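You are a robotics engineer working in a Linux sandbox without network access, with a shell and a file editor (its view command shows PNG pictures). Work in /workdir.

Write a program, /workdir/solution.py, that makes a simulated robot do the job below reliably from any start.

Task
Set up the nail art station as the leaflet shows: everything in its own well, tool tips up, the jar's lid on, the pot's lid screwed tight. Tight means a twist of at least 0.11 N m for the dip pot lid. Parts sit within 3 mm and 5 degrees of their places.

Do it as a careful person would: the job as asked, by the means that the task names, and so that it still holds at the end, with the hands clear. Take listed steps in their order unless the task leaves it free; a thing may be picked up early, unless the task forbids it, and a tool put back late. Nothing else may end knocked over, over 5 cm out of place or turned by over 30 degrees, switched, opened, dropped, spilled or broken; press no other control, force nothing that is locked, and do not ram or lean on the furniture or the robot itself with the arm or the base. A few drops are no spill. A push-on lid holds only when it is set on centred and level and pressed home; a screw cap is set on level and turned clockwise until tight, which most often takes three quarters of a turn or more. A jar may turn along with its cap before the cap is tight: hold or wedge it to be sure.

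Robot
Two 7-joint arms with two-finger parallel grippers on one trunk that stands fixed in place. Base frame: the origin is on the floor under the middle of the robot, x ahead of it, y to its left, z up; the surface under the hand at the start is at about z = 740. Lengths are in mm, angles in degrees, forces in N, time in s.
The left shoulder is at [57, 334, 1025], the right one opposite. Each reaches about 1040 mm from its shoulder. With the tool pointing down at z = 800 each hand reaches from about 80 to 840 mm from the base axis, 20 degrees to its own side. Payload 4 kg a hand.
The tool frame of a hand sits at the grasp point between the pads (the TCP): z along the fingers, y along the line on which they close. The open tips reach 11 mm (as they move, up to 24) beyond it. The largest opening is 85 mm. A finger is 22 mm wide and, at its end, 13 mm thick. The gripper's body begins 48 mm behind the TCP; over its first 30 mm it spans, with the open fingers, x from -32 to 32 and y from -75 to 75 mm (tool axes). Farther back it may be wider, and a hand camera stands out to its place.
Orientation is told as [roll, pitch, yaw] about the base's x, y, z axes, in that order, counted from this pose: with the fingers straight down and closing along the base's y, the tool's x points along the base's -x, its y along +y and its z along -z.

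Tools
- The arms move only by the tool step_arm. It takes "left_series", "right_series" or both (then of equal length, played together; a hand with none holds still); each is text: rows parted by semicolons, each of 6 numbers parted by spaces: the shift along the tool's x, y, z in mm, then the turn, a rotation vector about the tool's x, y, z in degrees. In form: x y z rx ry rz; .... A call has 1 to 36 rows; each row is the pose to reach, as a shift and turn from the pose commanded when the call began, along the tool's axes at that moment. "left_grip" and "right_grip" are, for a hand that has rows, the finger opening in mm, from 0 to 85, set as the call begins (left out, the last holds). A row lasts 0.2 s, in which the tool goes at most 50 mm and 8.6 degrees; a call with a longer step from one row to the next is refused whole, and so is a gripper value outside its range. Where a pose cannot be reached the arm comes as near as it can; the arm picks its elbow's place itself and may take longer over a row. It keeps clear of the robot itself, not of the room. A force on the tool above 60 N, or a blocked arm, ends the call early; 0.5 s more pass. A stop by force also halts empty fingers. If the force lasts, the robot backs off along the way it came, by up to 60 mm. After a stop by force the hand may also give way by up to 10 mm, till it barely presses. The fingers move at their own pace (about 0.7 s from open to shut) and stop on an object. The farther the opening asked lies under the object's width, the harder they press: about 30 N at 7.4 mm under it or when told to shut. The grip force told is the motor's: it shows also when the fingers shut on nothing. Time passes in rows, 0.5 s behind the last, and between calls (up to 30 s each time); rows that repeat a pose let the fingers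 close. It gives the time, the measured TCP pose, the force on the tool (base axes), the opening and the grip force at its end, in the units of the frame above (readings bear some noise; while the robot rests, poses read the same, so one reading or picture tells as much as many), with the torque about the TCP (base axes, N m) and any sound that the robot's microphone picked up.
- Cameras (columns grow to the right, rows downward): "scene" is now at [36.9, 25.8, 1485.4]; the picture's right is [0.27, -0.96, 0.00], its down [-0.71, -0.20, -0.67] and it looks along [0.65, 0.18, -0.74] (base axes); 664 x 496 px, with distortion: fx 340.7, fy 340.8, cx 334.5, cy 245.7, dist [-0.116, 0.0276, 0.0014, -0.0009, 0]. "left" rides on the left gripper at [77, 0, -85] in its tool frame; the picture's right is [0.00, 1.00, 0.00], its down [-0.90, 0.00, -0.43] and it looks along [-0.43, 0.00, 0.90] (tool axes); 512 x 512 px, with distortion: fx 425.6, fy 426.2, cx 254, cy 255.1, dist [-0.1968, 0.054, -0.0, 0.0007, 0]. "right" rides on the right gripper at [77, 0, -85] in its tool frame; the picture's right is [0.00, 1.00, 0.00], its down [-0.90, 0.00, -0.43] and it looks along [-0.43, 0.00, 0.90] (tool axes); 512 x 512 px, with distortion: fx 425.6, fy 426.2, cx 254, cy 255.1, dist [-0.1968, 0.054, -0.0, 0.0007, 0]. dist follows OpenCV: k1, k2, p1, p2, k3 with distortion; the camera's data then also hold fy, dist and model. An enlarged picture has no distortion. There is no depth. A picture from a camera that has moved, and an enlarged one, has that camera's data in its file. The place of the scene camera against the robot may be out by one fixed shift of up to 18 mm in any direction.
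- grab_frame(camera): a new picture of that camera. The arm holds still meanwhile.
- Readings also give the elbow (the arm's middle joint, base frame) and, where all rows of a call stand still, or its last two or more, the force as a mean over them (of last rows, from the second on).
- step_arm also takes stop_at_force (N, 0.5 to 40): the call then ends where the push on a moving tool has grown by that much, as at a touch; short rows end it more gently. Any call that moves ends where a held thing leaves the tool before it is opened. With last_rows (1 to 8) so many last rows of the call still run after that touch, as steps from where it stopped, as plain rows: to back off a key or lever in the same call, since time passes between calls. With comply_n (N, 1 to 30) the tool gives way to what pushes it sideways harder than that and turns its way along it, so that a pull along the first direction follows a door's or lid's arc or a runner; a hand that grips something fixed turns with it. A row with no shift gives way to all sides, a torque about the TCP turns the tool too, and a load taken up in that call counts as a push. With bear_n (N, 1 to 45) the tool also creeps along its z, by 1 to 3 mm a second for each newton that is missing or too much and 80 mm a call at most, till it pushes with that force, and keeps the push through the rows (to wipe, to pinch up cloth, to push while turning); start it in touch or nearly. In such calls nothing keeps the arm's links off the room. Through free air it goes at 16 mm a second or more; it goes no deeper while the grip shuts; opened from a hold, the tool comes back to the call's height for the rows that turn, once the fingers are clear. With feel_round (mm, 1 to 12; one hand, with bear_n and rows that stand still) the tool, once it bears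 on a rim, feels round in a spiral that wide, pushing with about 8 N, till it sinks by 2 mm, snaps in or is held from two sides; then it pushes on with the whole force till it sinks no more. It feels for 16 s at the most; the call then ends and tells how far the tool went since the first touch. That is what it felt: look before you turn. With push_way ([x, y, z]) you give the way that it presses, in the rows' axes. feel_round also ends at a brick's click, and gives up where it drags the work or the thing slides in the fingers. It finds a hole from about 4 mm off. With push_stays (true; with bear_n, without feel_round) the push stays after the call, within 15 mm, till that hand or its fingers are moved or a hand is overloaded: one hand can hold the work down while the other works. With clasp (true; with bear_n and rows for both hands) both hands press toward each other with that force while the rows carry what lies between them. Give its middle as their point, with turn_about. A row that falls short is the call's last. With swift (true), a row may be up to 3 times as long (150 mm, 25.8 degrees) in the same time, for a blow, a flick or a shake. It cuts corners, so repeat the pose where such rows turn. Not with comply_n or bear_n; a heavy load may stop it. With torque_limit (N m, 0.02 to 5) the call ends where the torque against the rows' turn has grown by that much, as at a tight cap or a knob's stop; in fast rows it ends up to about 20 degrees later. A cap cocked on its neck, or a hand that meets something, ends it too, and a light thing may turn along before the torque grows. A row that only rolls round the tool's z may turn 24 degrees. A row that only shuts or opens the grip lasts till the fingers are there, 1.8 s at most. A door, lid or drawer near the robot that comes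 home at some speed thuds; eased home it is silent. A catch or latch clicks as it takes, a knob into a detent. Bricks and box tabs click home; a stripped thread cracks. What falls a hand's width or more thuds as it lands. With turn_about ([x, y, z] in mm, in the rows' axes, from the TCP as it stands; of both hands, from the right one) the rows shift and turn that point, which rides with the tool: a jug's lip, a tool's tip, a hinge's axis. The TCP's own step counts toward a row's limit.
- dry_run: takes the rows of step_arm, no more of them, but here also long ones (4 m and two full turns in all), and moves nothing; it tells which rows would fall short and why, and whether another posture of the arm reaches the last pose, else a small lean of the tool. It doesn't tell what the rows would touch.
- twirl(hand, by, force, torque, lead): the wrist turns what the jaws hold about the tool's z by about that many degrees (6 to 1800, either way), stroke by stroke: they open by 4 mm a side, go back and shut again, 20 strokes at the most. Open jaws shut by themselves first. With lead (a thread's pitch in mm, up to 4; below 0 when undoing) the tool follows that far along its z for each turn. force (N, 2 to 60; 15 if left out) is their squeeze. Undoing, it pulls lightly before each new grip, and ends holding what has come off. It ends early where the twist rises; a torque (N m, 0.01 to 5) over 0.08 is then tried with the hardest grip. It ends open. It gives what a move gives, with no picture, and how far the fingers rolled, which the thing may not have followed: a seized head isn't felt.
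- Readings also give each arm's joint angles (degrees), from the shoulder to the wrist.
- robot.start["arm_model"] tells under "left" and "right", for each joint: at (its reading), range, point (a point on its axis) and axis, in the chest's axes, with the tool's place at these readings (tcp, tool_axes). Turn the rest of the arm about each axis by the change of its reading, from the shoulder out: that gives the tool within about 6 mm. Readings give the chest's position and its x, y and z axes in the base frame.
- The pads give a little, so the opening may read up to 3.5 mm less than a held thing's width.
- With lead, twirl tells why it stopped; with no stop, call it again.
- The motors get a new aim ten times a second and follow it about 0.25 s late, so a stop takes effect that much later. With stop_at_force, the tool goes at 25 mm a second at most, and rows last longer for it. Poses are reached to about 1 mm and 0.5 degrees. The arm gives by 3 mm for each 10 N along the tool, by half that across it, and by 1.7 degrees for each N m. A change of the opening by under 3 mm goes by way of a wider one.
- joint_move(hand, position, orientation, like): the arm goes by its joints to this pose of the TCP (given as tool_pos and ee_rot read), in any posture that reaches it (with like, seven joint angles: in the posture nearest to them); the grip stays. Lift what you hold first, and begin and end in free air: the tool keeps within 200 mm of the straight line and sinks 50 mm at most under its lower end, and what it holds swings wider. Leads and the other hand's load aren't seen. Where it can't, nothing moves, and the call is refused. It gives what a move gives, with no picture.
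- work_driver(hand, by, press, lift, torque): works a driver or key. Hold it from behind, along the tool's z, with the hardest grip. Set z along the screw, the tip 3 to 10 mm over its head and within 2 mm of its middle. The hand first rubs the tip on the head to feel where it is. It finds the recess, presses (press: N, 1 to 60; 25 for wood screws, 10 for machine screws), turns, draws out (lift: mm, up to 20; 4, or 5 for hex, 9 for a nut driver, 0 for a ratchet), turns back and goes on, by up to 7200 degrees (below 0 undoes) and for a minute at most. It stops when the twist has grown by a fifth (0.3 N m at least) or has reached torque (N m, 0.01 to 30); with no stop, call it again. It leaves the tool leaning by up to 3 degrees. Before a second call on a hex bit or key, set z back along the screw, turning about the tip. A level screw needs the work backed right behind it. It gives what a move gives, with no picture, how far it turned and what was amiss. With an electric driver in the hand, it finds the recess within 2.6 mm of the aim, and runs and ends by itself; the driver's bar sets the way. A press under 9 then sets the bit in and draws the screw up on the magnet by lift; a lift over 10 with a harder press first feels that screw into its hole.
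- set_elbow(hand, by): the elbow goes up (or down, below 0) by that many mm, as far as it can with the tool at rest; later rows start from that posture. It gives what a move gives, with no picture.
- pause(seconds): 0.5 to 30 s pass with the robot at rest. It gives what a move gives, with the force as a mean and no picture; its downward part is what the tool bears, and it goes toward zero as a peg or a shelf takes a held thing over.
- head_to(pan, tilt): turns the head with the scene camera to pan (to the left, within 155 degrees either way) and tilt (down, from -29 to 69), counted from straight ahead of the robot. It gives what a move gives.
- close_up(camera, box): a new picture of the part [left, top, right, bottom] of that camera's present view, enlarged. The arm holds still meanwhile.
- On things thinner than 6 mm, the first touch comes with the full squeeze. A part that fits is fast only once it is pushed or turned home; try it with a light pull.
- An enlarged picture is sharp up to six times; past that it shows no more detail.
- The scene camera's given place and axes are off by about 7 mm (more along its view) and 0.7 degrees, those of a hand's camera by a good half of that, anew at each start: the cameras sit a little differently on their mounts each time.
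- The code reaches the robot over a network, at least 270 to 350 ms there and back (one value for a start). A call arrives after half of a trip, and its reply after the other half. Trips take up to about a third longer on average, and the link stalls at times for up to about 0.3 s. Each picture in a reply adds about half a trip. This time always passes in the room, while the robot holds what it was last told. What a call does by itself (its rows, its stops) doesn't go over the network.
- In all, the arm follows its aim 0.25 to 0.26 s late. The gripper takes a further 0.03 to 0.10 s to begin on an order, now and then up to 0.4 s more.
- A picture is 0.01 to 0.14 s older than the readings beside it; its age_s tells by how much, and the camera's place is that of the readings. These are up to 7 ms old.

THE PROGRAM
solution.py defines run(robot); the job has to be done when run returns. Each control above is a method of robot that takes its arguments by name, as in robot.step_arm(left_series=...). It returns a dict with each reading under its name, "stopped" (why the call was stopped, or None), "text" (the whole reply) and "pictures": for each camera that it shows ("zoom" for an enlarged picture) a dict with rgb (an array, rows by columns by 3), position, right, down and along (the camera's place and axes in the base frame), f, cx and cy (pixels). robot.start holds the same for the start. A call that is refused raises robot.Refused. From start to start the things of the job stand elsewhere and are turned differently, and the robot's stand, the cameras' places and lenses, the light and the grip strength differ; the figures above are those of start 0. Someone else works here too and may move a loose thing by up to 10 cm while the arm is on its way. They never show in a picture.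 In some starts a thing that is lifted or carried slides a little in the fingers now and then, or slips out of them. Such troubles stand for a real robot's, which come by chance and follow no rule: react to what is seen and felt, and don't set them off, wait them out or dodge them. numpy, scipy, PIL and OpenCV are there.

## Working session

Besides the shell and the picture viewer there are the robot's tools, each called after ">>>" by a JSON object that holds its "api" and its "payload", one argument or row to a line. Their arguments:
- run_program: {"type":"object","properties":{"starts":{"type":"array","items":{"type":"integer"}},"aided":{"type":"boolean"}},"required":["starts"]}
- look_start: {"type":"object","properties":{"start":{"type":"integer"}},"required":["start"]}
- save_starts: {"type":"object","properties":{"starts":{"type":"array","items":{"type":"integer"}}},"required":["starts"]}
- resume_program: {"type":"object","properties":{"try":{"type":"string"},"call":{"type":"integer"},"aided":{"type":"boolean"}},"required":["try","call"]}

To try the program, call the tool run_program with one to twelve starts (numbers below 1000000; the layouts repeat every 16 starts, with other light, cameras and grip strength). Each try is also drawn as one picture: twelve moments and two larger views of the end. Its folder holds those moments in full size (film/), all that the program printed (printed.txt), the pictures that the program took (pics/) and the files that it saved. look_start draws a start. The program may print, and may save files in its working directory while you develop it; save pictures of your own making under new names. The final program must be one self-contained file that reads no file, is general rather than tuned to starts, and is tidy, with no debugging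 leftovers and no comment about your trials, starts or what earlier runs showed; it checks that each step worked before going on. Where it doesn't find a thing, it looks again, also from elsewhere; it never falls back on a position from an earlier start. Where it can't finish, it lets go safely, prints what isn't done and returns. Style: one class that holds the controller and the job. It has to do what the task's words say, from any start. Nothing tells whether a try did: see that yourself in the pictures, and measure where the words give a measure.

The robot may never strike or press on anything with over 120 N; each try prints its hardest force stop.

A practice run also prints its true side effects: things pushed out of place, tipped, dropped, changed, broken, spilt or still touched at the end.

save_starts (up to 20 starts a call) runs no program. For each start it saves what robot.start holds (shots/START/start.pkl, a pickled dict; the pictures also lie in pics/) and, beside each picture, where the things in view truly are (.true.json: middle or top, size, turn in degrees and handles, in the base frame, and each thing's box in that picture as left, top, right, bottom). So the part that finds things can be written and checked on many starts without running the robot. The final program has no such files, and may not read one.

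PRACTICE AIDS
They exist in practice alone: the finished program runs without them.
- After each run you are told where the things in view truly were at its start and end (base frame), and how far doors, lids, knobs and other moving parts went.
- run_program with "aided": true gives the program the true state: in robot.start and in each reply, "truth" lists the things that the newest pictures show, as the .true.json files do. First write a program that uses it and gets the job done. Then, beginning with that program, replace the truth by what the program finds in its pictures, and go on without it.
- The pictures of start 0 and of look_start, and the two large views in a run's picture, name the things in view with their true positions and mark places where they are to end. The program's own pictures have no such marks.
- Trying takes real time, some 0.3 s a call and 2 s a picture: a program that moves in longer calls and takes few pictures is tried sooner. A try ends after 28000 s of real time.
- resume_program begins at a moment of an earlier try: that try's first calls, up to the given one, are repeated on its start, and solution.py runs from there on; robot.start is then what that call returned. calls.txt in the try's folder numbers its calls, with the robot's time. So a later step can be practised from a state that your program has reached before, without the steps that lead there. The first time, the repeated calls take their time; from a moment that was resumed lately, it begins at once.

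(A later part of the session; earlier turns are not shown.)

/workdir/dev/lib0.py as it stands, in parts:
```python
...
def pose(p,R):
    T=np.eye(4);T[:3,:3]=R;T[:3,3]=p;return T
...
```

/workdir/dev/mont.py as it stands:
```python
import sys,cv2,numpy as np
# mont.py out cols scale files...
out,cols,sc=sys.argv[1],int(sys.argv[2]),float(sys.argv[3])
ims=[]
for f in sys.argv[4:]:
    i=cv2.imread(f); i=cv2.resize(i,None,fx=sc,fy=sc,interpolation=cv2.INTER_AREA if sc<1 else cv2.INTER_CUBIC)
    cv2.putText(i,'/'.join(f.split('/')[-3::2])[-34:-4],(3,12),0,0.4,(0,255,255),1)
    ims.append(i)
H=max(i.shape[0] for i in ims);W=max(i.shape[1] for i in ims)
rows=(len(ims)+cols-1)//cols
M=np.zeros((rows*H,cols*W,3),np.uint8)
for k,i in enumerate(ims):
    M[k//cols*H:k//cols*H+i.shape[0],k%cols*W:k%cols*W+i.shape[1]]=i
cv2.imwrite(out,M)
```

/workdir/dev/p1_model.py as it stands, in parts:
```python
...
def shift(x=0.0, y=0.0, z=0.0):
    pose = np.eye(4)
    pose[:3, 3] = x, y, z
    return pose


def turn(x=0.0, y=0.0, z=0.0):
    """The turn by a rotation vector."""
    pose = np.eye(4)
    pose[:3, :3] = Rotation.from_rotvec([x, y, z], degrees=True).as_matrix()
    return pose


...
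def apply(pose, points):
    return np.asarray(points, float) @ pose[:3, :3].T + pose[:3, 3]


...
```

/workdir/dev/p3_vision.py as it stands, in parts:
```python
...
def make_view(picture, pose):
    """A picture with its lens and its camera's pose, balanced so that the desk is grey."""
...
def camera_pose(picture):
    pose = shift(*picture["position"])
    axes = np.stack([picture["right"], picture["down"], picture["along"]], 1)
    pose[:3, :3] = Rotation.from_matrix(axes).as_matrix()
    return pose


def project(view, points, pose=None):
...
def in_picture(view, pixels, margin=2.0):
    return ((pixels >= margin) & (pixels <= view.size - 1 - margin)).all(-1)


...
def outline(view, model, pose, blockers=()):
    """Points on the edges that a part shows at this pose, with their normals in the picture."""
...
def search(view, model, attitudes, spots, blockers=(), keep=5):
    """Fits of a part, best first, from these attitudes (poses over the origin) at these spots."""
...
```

View /workdir/dev/a.png

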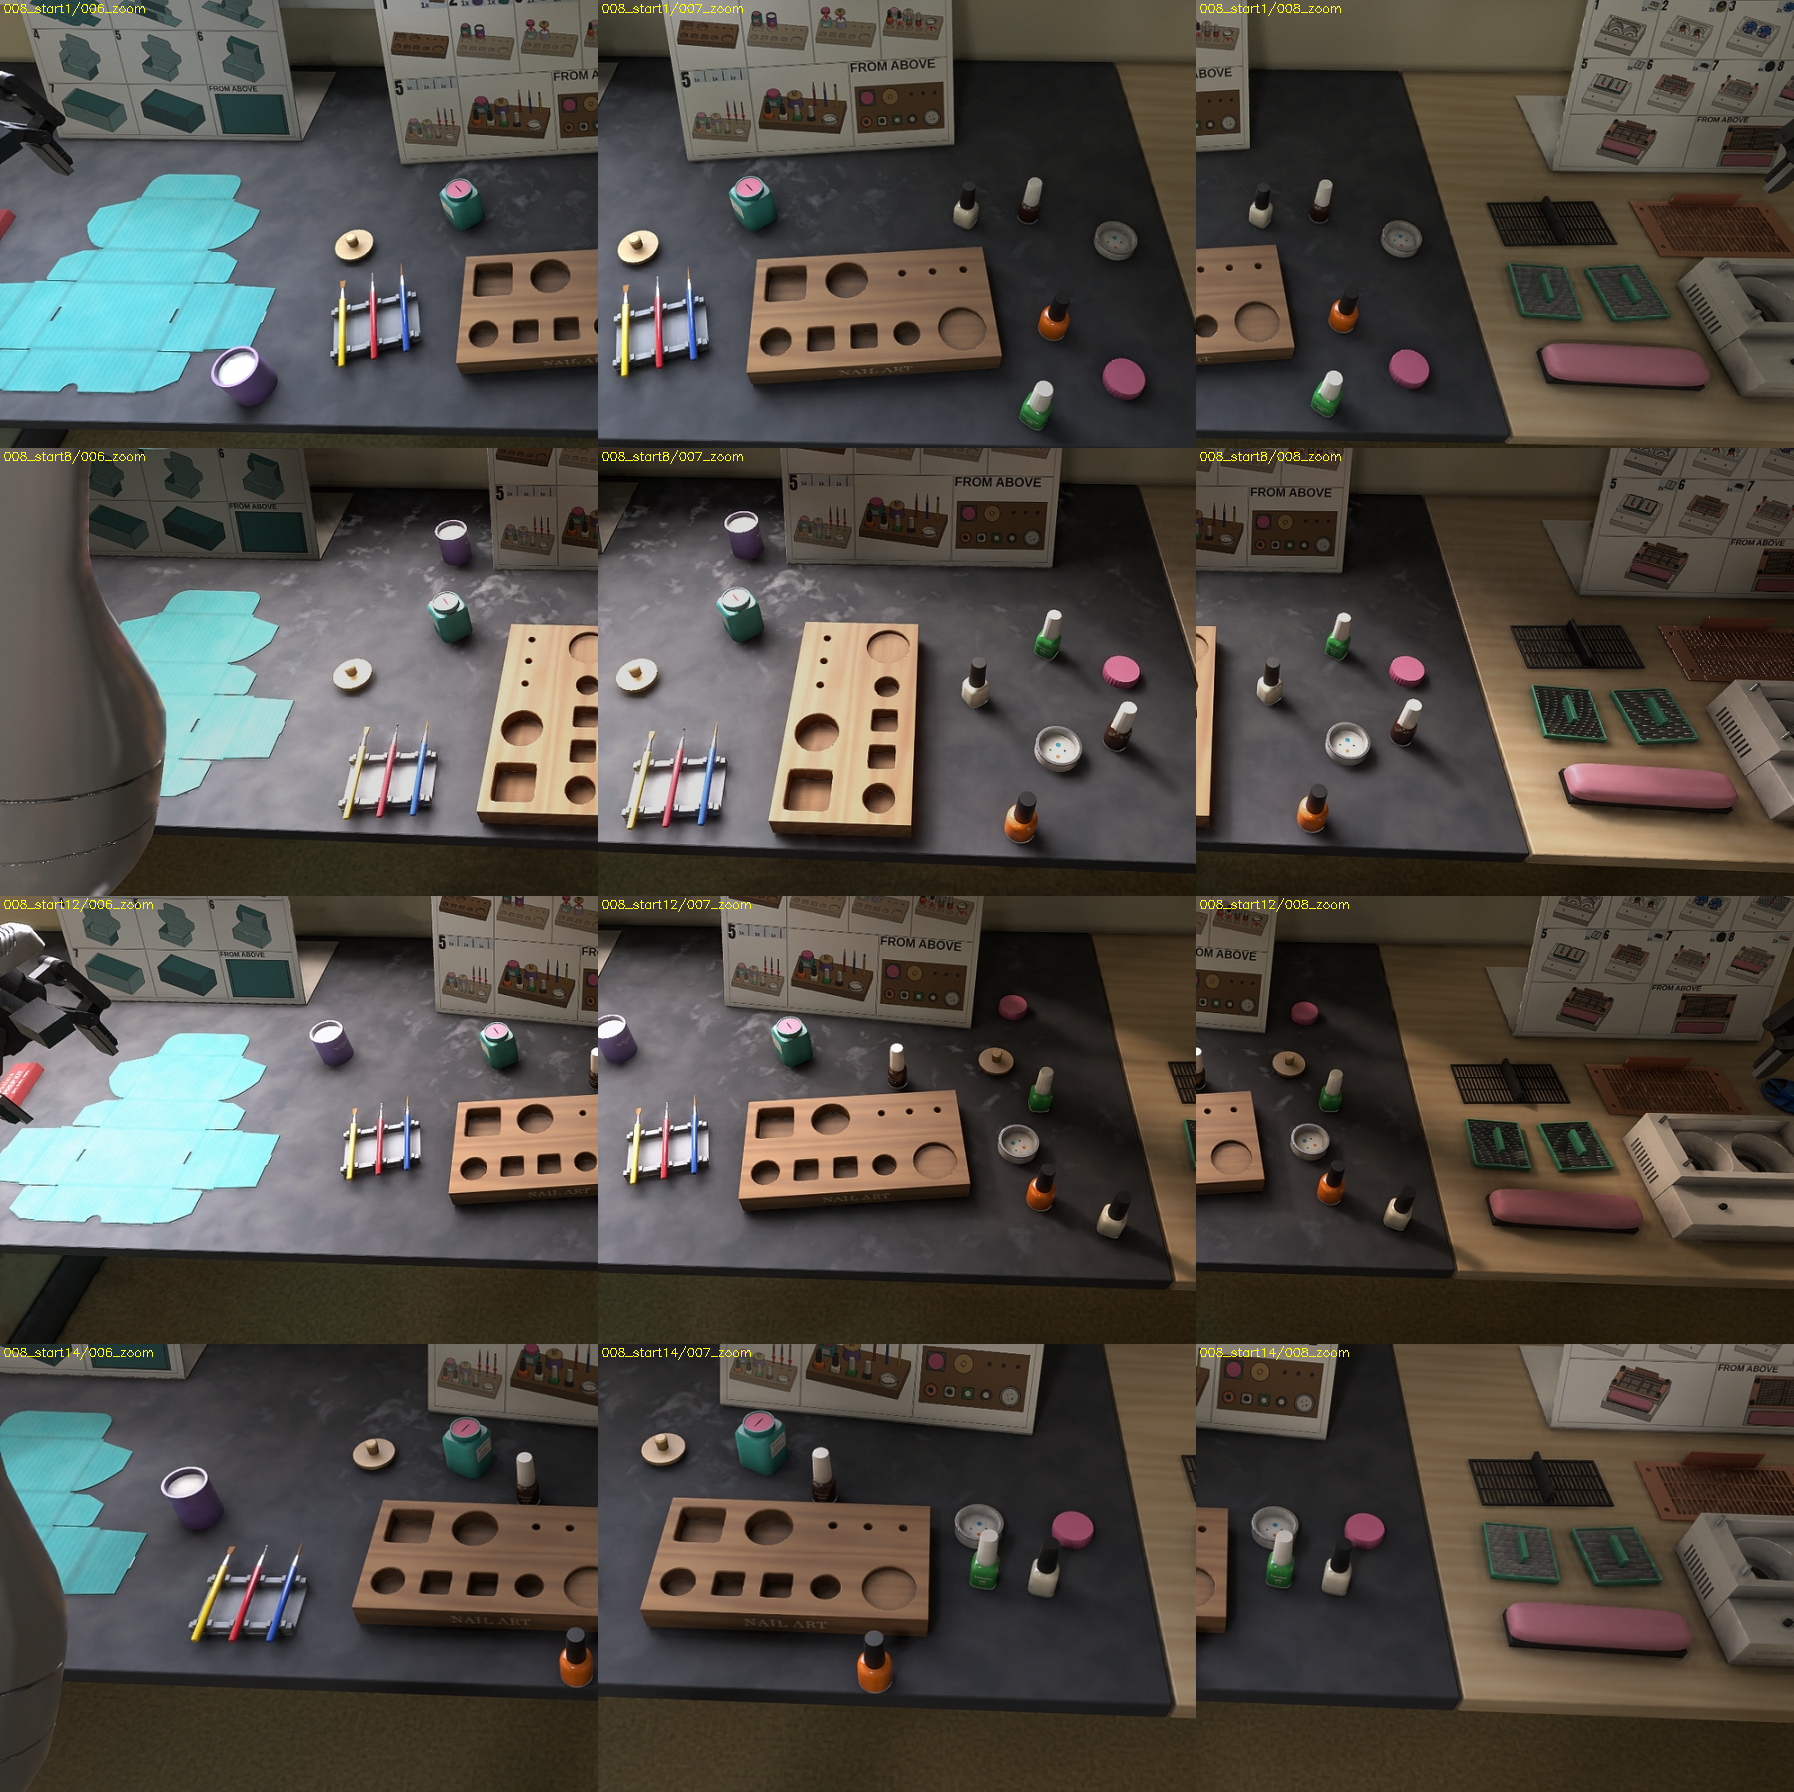

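```bash
cd /workdir; cat > dev/v.py <<'EOF'
import pickle,time,json,sys
for f in ('p1_model','p2_parts','p3_vision'):
    exec(compile(open('/workdir/dev/%s.py'%f).read(),'/workdir/dev/%s.py'%f,'exec'))
NAMES={'wipes jar':'jar','dip pot':'pot','wipes jar lid':'jar lid','dip pot lid':'pot lid','mixing saucer':'saucer','cocoa polish bottle':'cocoa','jade polish bottle':'jade','ivory polish bottle':'ivory','amber polish bottle':'amber','flat brush':'flat brush','striping brush':'striping brush','marbling tool':'marbling tool','desk organiser':'organiser'}
def true_poses(truth):
    out={}
    for t in truth:
        n=NAMES.get(t['name'])
        if n is None: continue
        h=t['size'][2]
        if t['tilt']>80 and n in PARTS and 'length' in vars(PARTS[n]):
            out[n]=shift(*t['centre'])@turn(z=t['yaw']+90)@turn(y=90)@shift(z=-h/2)
        else: out[n]=shift(*t['centre'])@turn(z=t['yaw'])@shift(z=-h/2)
    return out
def draw(img,view,model,pose,col=(0,255,0),blockers=()):
    e=outline(view,model,pose,blockers)
    for p in project(view,apply(pose,e.points)):
        if 0<=p[0]<img.shape[1] and 0<=p[1]<img.shape[0]: img[int(round(min(p[1],img.shape[0]-1))),int(round(min(p[0],img.shape[1]-1)))]=col
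def model_of(n): return ORGANISER if n=='organiser' else PARTS[n]
EOF
cat > dev/t7.py <<'EOF'
exec(open('/workdir/dev/v.py').read())
def area(x0,x1,y0,y1,p):
    return np.stack(np.meshgrid(np.arange(x0,x1,p),np.arange(y0,y1,p),[DESK]),-1).reshape(-1,3)
spots=area(240,930,-560,680,3.5)
for s in (1,8,12,14):
    log=pickle.load(open(f'runs/008_start{s}/log.pkl','rb'))
    tp=true_poses(log[0]['truth'])
    views=[make_view(e['pic'],camera_pose(e['pic'])) for e in log if e['tag']=='survey']
    print('start',s,[round(v.level) for v in views])
    for n,m in PARTS.items():
        t0=time.time()
        if hasattr(m,'length'): att=[shift(z=18)@turn(z=a)@turn(y=90)@shift(z=-55) for a in range(0,360,5)]
        elif m.period and n!='saucer': att=[turn(z=a) for a in (0,30,60)]
        else: att=[np.eye(4)]
        fits=[]
        for v in views:
            sp=spots[in_picture(v,project(v,spots))]
            fits+=search(v,m,att,sp)
        fits.sort(key=lambda f:-f.score)
        good=[f for f in fits if norm((f.pose-tp[n])[:3,3])<25]; bad=[f for f in fits if norm((f.pose-tp[n])[:3,3])>=25]
        print(' %-15s'%n,'good',['%.2f(%.2f,%.2f)'%(f.score,f.support,f.colour) for f in good[:1]],np.round((good[0].pose-tp[n])[:3,3]) if good else None,'bad',[('%.2f'%f.score,f.pose[:2,3].round().tolist()) for f in bad[:2]],'%.1fs'%(time.time()-t0))
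EOF
python3 dev/t7.py
```

```text
start 1 [94, 63, 53]
 jar             good ['0.60(0.60,0.60)'] [-15.  10.  -0.] bad [('0.22', [354.0, 495.0]), ('0.16', [457.0, 346.0])] 0.9s
 pot             good ['0.65(0.91,0.47)'] [-8. 14.  0.] bad [('0.37', [809.0, 677.0]), ('0.31', [800.0, 671.0])] 2.9s
 jar lid         good ['0.72(0.81,0.63)'] [-12.  13.   0.] bad [('0.55', [587.0, -273.0]), ('0.47', [587.0, -273.0])] 3.0s
 pot lid         good ['0.94(0.90,0.98)'] [-1.  6.  0.] bad [('0.42', [393.0, -448.0]), ('0.37', [658.0, 266.0])] 0.8s
 saucer          good ['0.82(0.74,0.91)'] [-0. 10.  0.] bad [('0.57', [543.0, 392.0]), ('0.50', [428.0, -53.0])] 3.2s
 cocoa           good ['0.87(0.90,0.85)'] [-2. 11. -0.] bad [('0.49', [869.0, 105.0]), ('0.45', [870.0, 105.0])] 2.6s
 jade            good ['0.88(0.90,0.87)'] [-3.  5.  0.] bad [('0.27', [472.0, -552.0]), ('0.22', [496.0, -550.0])] 1.7s
 ivory           good ['0.88(0.88,0.87)'] [-4. 11.  0.] bad [('0.50', [412.0, 307.0]), ('0.50', [884.0, 138.0])] 11.6s
 amber           good ['0.82(0.80,0.84)'] [-3.  7. -0.] bad [('0.23', [801.0, 245.0]), ('0.20', [799.0, 245.0])] 0.8s
 flat brush      good ['0.78(0.65,0.93)'] [-11.  11.  -0.] bad [('0.71', [450.0, 381.0]), ('0.71', [451.0, 381.0])] 78.9s
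 striping brush  good ['0.76(0.67,0.86)'] [-9. 11. -0.] bad [('0.71', [474.0, 301.0]), ('0.70', [474.0, 301.0])] 24.1s
 marbling tool   good ['0.74(0.65,0.84)'] [-11.  11.  -0.] bad [('0.71', [462.0, 341.0]), ('0.67', [462.0, 340.0])] 25.8s
start 8 [90, 84, 75]
 jar             good ['0.67(0.81,0.55)'] [ 6. -7. -0.] bad [('0.28', [811.0, 283.0]), ('0.27', [808.0, 281.0])] 0.7s
 pot             good ['0.63(0.75,0.52)'] [ 4. -5.  0.] bad [('0.40', [534.0, -480.0]), ('0.39', [523.0, -476.0])] 1.6s
 jar lid         good ['0.63(0.80,0.50)'] [ 2. -2.  0.] bad [('0.69', [918.0, 320.0]), ('0.67', [919.0, 321.0])] 2.1s
 pot lid         good ['0.81(0.89,0.74)'] [  3. -20.   0.] bad [('0.37', [440.0, -479.0]), ('0.20', [417.0, 318.0])] 0.5s
 saucer          good ['0.76(0.78,0.74)'] [ -1. -16.   0.] bad [('0.59', [909.0, 317.0]), ('0.57', [909.0, 317.0])] 2.0s
 cocoa           good ['0.82(0.86,0.78)'] [ -0. -19.   0.] bad [('0.45', [885.0, -181.0]), ('0.45', [885.0, -182.0])] 1.9s
 jade            good ['0.83(0.89,0.78)'] [  5. -17.   0.] bad [('0.24', [516.0, -490.0]), ('0.24', [519.0, -480.0])] 1.4s
 ivory           good ['0.64(0.78,0.53)'] [  2. -13.   0.] bad [('0.44', [483.0, -161.0]), ('0.43', [482.0, -160.0])] 7.2s
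 amber           good ['0.79(0.96,0.65)'] [ -4. -13.   0.] bad [('0.27', [900.0, 85.0]), ('0.26', [900.0, 84.0])] 0.6s
 flat brush      good ['0.41(0.50,0.34)'] [-20.  -3.   0.] bad [('0.42', [451.0, 346.0]), ('0.41', [328.0, -522.0])] 23.5s
 striping brush  good ['0.78(0.80,0.76)'] [-2. -3. -0.] bad [('0.73', [463.0, 264.0]), ('0.73', [462.0, 264.0])] 20.4s
 marbling tool   good ['0.62(0.77,0.50)'] [-4. -2.  0.] bad [('0.56', [475.0, 306.0]), ('0.55', [468.0, 306.0])] 25.6s
start 12 [114, 84, 61]
 jar             good ['0.81(0.82,0.80)'] [20. -3. -0.] bad [('0.13', [794.0, 234.0]), ('0.12', [500.0, 308.0])] 0.9s
 pot             good ['0.68(0.89,0.52)'] [24. -1. -0.] bad [('0.40', [545.0, -405.0]), ('0.36', [552.0, -406.0])] 2.0s
 jar lid         good ['0.70(0.82,0.59)'] [24. -1.  0.] bad [('0.63', [778.0, 523.0]), ('0.63', [570.0, -137.0])] 2.2s
 pot lid         good ['0.12(0.20,0.07)'] [-0. -0. -0.] bad [('0.88', [852.0, -148.0]), ('0.75', [852.0, -149.0])] 0.8s
 saucer          good ['0.74(0.83,0.67)'] [24. -2. -0.] bad [('0.54', [716.0, -112.0]), ('0.50', [524.0, -20.0])] 2.2s
 cocoa           good ['0.84(0.94,0.75)'] [23. -1. -0.] bad [('0.51', [664.0, -400.0]), ('0.48', [868.0, 65.0])] 3.0s
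 jade            good ['0.88(0.93,0.84)'] [24. -2. -0.] bad [('0.36', [546.0, -510.0]), ('0.35', [545.0, -510.0])] 1.6s
 ivory           good ['0.73(0.90,0.59)'] [22. -1. -0.] bad [('0.51', [531.0, 333.0]), ('0.50', [530.0, 338.0])] 7.6s
 amber           good ['0.83(0.88,0.79)'] [22. -1. -0.] bad [('0.21', [894.0, 209.0]), ('0.20', [896.0, 209.0])] 0.7s
 flat brush      good ['0.56(0.67,0.47)'] [21. -3. -0.] bad [('0.54', [358.0, -514.0]), ('0.53', [360.0, -400.0])] 45.4s
 striping brush  good ['0.79(0.67,0.93)'] [21. -2.  0.] bad [('0.71', [596.0, 331.0]), ('0.68', [582.0, 326.0])] 25.5s
 marbling tool   good ['0.64(0.65,0.62)'] [21. -2. -0.] bad [('0.64', [582.0, 368.0]), ('0.59', [588.0, 369.0])] 30.6s
start 14 [63, 48, 52]
 jar             good ['0.63(0.69,0.59)'] [14. 18. -0.] bad [('0.06', [740.0, 586.0])] 0.6s
 pot             good ['0.68(0.90,0.51)'] [13. 13.  0.] bad [('0.22', [821.0, 227.0]), ('0.21', [584.0, 624.0])] 1.6s
 jar lid         good ['0.80(0.86,0.74)'] [13. 15.  0.] bad [('0.60', [734.0, 579.0]), ('0.51', [685.0, -60.0])] 2.4s
 pot lid         good ['0.85(0.88,0.82)'] [8. 9. 0.] bad [('0.29', [845.0, 228.0]), ('0.24', [550.0, -341.0])] 0.5s
 saucer          good ['0.80(0.76,0.84)'] [8. 9. 0.] bad [('0.57', [790.0, 341.0]), ('0.50', [790.0, 341.0])] 2.1s
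 cocoa           good ['0.86(0.89,0.83)'] [11. 10. -0.] bad [('0.42', [742.0, -337.0]), ('0.42', [741.0, -375.0])] 2.1s
 jade            good ['0.88(0.94,0.82)'] [ 8.  8. -0.] bad [] 1.2s
 ivory           good ['0.82(0.73,0.92)'] [7. 8. 0.] bad [('0.46', [641.0, -64.0]), ('0.44', [641.0, -63.0])] 8.4s
 amber           good ['0.81(0.84,0.78)'] [8. 8. 0.] bad [('0.20', [569.0, 164.0]), ('0.19', [588.0, 169.0])] 0.6s
 flat brush      good ['0.65(0.62,0.69)'] [12. 22. -0.] bad [('0.64', [592.0, 472.0]), ('0.48', [428.0, 300.0])] 104.6s
 striping brush  good ['0.78(0.74,0.82)'] [11. 16.  0.] bad [('0.73', [592.0, 390.0]), ('0.43', [532.0, 388.0])] 18.1s
 marbling tool   good ['0.73(0.66,0.81)'] [11. 17. -0.] bad [('0.67', [590.0, 431.0]), ('0.46', [580.0, 426.0])] 24.1s
```

```bash
cd /workdir; python3 -c "
import pickle,json,glob,numpy as np
for s in range(16):
    st=pickle.load(open(f'shots/{s}/start.pkl','rb'))
    t={}
    for f in glob.glob(f'shots/{s}/pics/*.true.json'):
        t.update({a['name']:a for a in json.load(open(f))['things']})
    L=t.get('station leaflet',{});O=t['desk organiser']
    print(s,np.round(st['left_joint angles']).astype(int).tolist(),np.round(st['right_joint angles']).astype(int).tolist(),np.round(st['left_tool_pos']).astype(int),np.round(st['right_tool_pos']).astype(int),'f',st['pictures']['scene']['f'],st['pictures']['left']['f'],'O',O['centre'],O['yaw'],'L',L.get('centre'),L.get('yaw'))
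"; ls runs/005_start1/pics | grep png | tr '\n' ' '; ls runs/003_start1/pics | grep png | tr '\n' ' '; ls runs/002_start1/pics | grep png | tr '\n' ' '
```

```text
0 [-38, 36, -77, 92, 35, 81, 138] [1, 32, -37, 74, 19, 80, 143] [ 469  275 1015] [ 524 -143 1021] f 340.7 425.6 O [557.0, 99.0, 757.0] -100.0 L None None
1 [-8, 22, -30, 84, 11, 77, 157] [13, 21, -25, 77, 9, 84, 142] [ 493  229 1039] [ 447 -105 1077] f 290.2 425.6 O [459.0, 51.0, 757.0] -85.0 L [847.0, 157.0, 873.0] -84.0
2 [-4, 31, -40, 77, 19, 79, 144] [-29, 30, -65, 82, 27, 85, 144] [ 518  165 1023] [ 484 -247 1059] f 353.3 425.6 O [504.0, 8.0, 757.0] -91.0 L None None
3 [11, 23, -29, 82, 11, 78, 139] [-27, 32, -66, 82, 29, 84, 141] [ 450   96 1036] [ 490 -236 1049] f 340.8 425.6 O [394.0, -4.0, 757.0] -95.0 L [766.0, 69.0, 873.0] -92.0
4 [14, 18, 35, 79, -10, 86, -160] [47, 25, 0, 86, 0, 70, 132] [ 489  408 1091] [376  20 987] f 389.4 425.6 O [443.0, 171.0, 757.0] -91.0 L None None
5 [37, 34, 61, 85, -30, 79, -154] [16, 22, -23, 76, 9, 84, 141] [538 323 998] [ 451  -93 1074] f 354.6 425.6 O [382.0, -7.0, 757.0] -82.0 L None None
6 [-35, 30, -68, 91, 28, 78, 144] [8, 35, -33, 69, 18, 82, 141] [ 471  271 1018] [ 533 -104 1019] f 338.7 425.6 O [498.0, 90.0, 757.0] -90.0 L None None
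7 [-29, 38, -74, 88, 37, 82, 134] [-16, 32, -52, 84, 25, 76, 142] [ 490  236 1009] [ 504 -203 1004] f 311.4 425.6 O [439.0, 12.0, 757.0] -92.0 L None None
8 [29, 30, 43, 83, -21, 75, -164] [-7, 32, -46, 77, 22, 81, 142] [547 307 990] [ 516 -169 1026] f 296.9 425.6 O [517.0, 100.0, 757.0] 0.0 L None None
9 [25, 22, 46, 86, -16, 78, -158] [13, 36, -27, 68, 16, 79, 141] [ 500  378 1035] [538 -82 998] f 379.0 425.6 O [427.0, 93.0, 757.0] -98.0 L None None
10 [-34, 28, -65, 89, 26, 80, 147] [-8, 31, -45, 76, 21, 82, 144] [ 470  272 1037] [ 514 -176 1036] f 325.8 425.6 O [501.0, 65.0, 757.0] -89.0 L None None
11 [-1, 18, -36, 85, 10, 81, 145] [-23, 33, -61, 86, 29, 78, 140] [ 433  154 1068] [ 496 -223 1010] f 309.8 425.6 O [488.0, -45.0, 757.0] -91.0 L [839.0, -69.0, 873.0] -88.0
12 [-18, 23, -40, 89, 15, 74, 155] [-4, 33, -41, 80, 22, 75, 142] [ 482  252 1019] [ 519 -159  992] f 287.4 425.6 O [522.0, 96.0, 757.0] -84.0 L None None
13 [-9, 32, -48, 77, 24, 81, 141] [-21, 34, -62, 83, 30, 81, 139] [ 516  170 1026] [ 501 -212 1024] f 352.2 425.6 O [536.0, -87.0, 757.0] -92.0 L None None
14 [38, 25, 66, 87, -23, 82, -151] [-16, 24, 29, 76, -11, 83, -136] [ 485  372 1052] [ 455 -594 1062] f 365.1 425.6 O [598.0, 140.0, 757.0] -90.0 L None None
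15 [-10, 26, -36, 88, 16, 72, 152] [-13, 16, -47, 85, 12, 84, 146] [ 496  223 1002] [ 423 -181 1090] f 304.7 425.6 O [508.0, -1.0, 757.0] -94.0 L None None
000_left.png 000_right.png 000_scene.png 002_zoom.png 004_zoom.png 007_zoom.png 009_zoom.png 012_zoom.png 014_zoom.png 016_zoom.png 019_zoom.png 021_zoom.png 025_zoom.png 028_zoom.png 030_zoom.png 033_zoom.png 035_zoom.png 038_zoom.png 040_zoom.png 044_left.png 046_left.png 048_left.png 050_left.png 053_left.png 055_left.png 057_left.png 059_left.png 062_left.png 064_left.png 066_left.png 069_left.png 071_left.png 073_left.png 000_left.png 000_right.png 000_scene.png 002_scene.png 003_zoom.png 004_zoom.png 005_zoom.png 006_zoom.png 007_zoom.png 008_zoom.png 009_zoom.png 010_zoom.png 000_left.png 000_right.png 000_scene.png 
```

```bash
cd /workdir; python3 dev/mont.py dev/a.png 6 0.55 runs/005_start1/pics/*zoom.png; python3 -c "
import cv2;print(cv2.imread('dev/a.png').shape)"
```

```text
(846, 1692, 3)
```

View /workdir/dev/a.png

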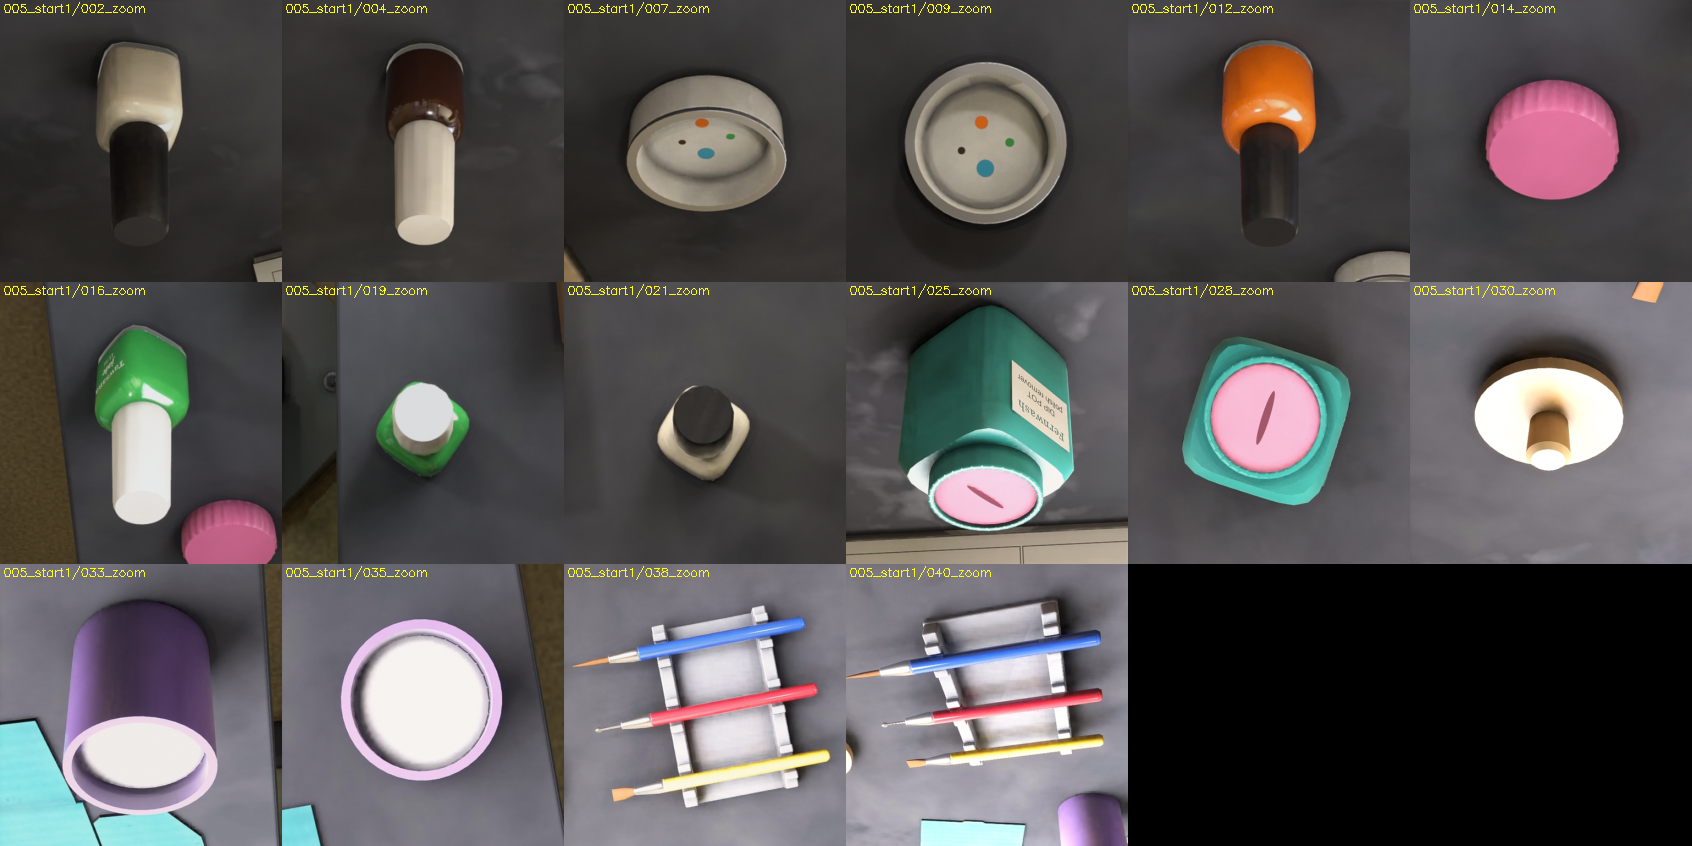

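```bash
cd /workdir; python3 dev/mont.py dev/a.png 3 0.85 runs/003_start1/pics/00{4,5,6,7,8,9}_zoom.png; python3 -c "
import cv2;print(cv2.imread('dev/a.png').shape)"
```

```text
(846, 1692, 3)
```

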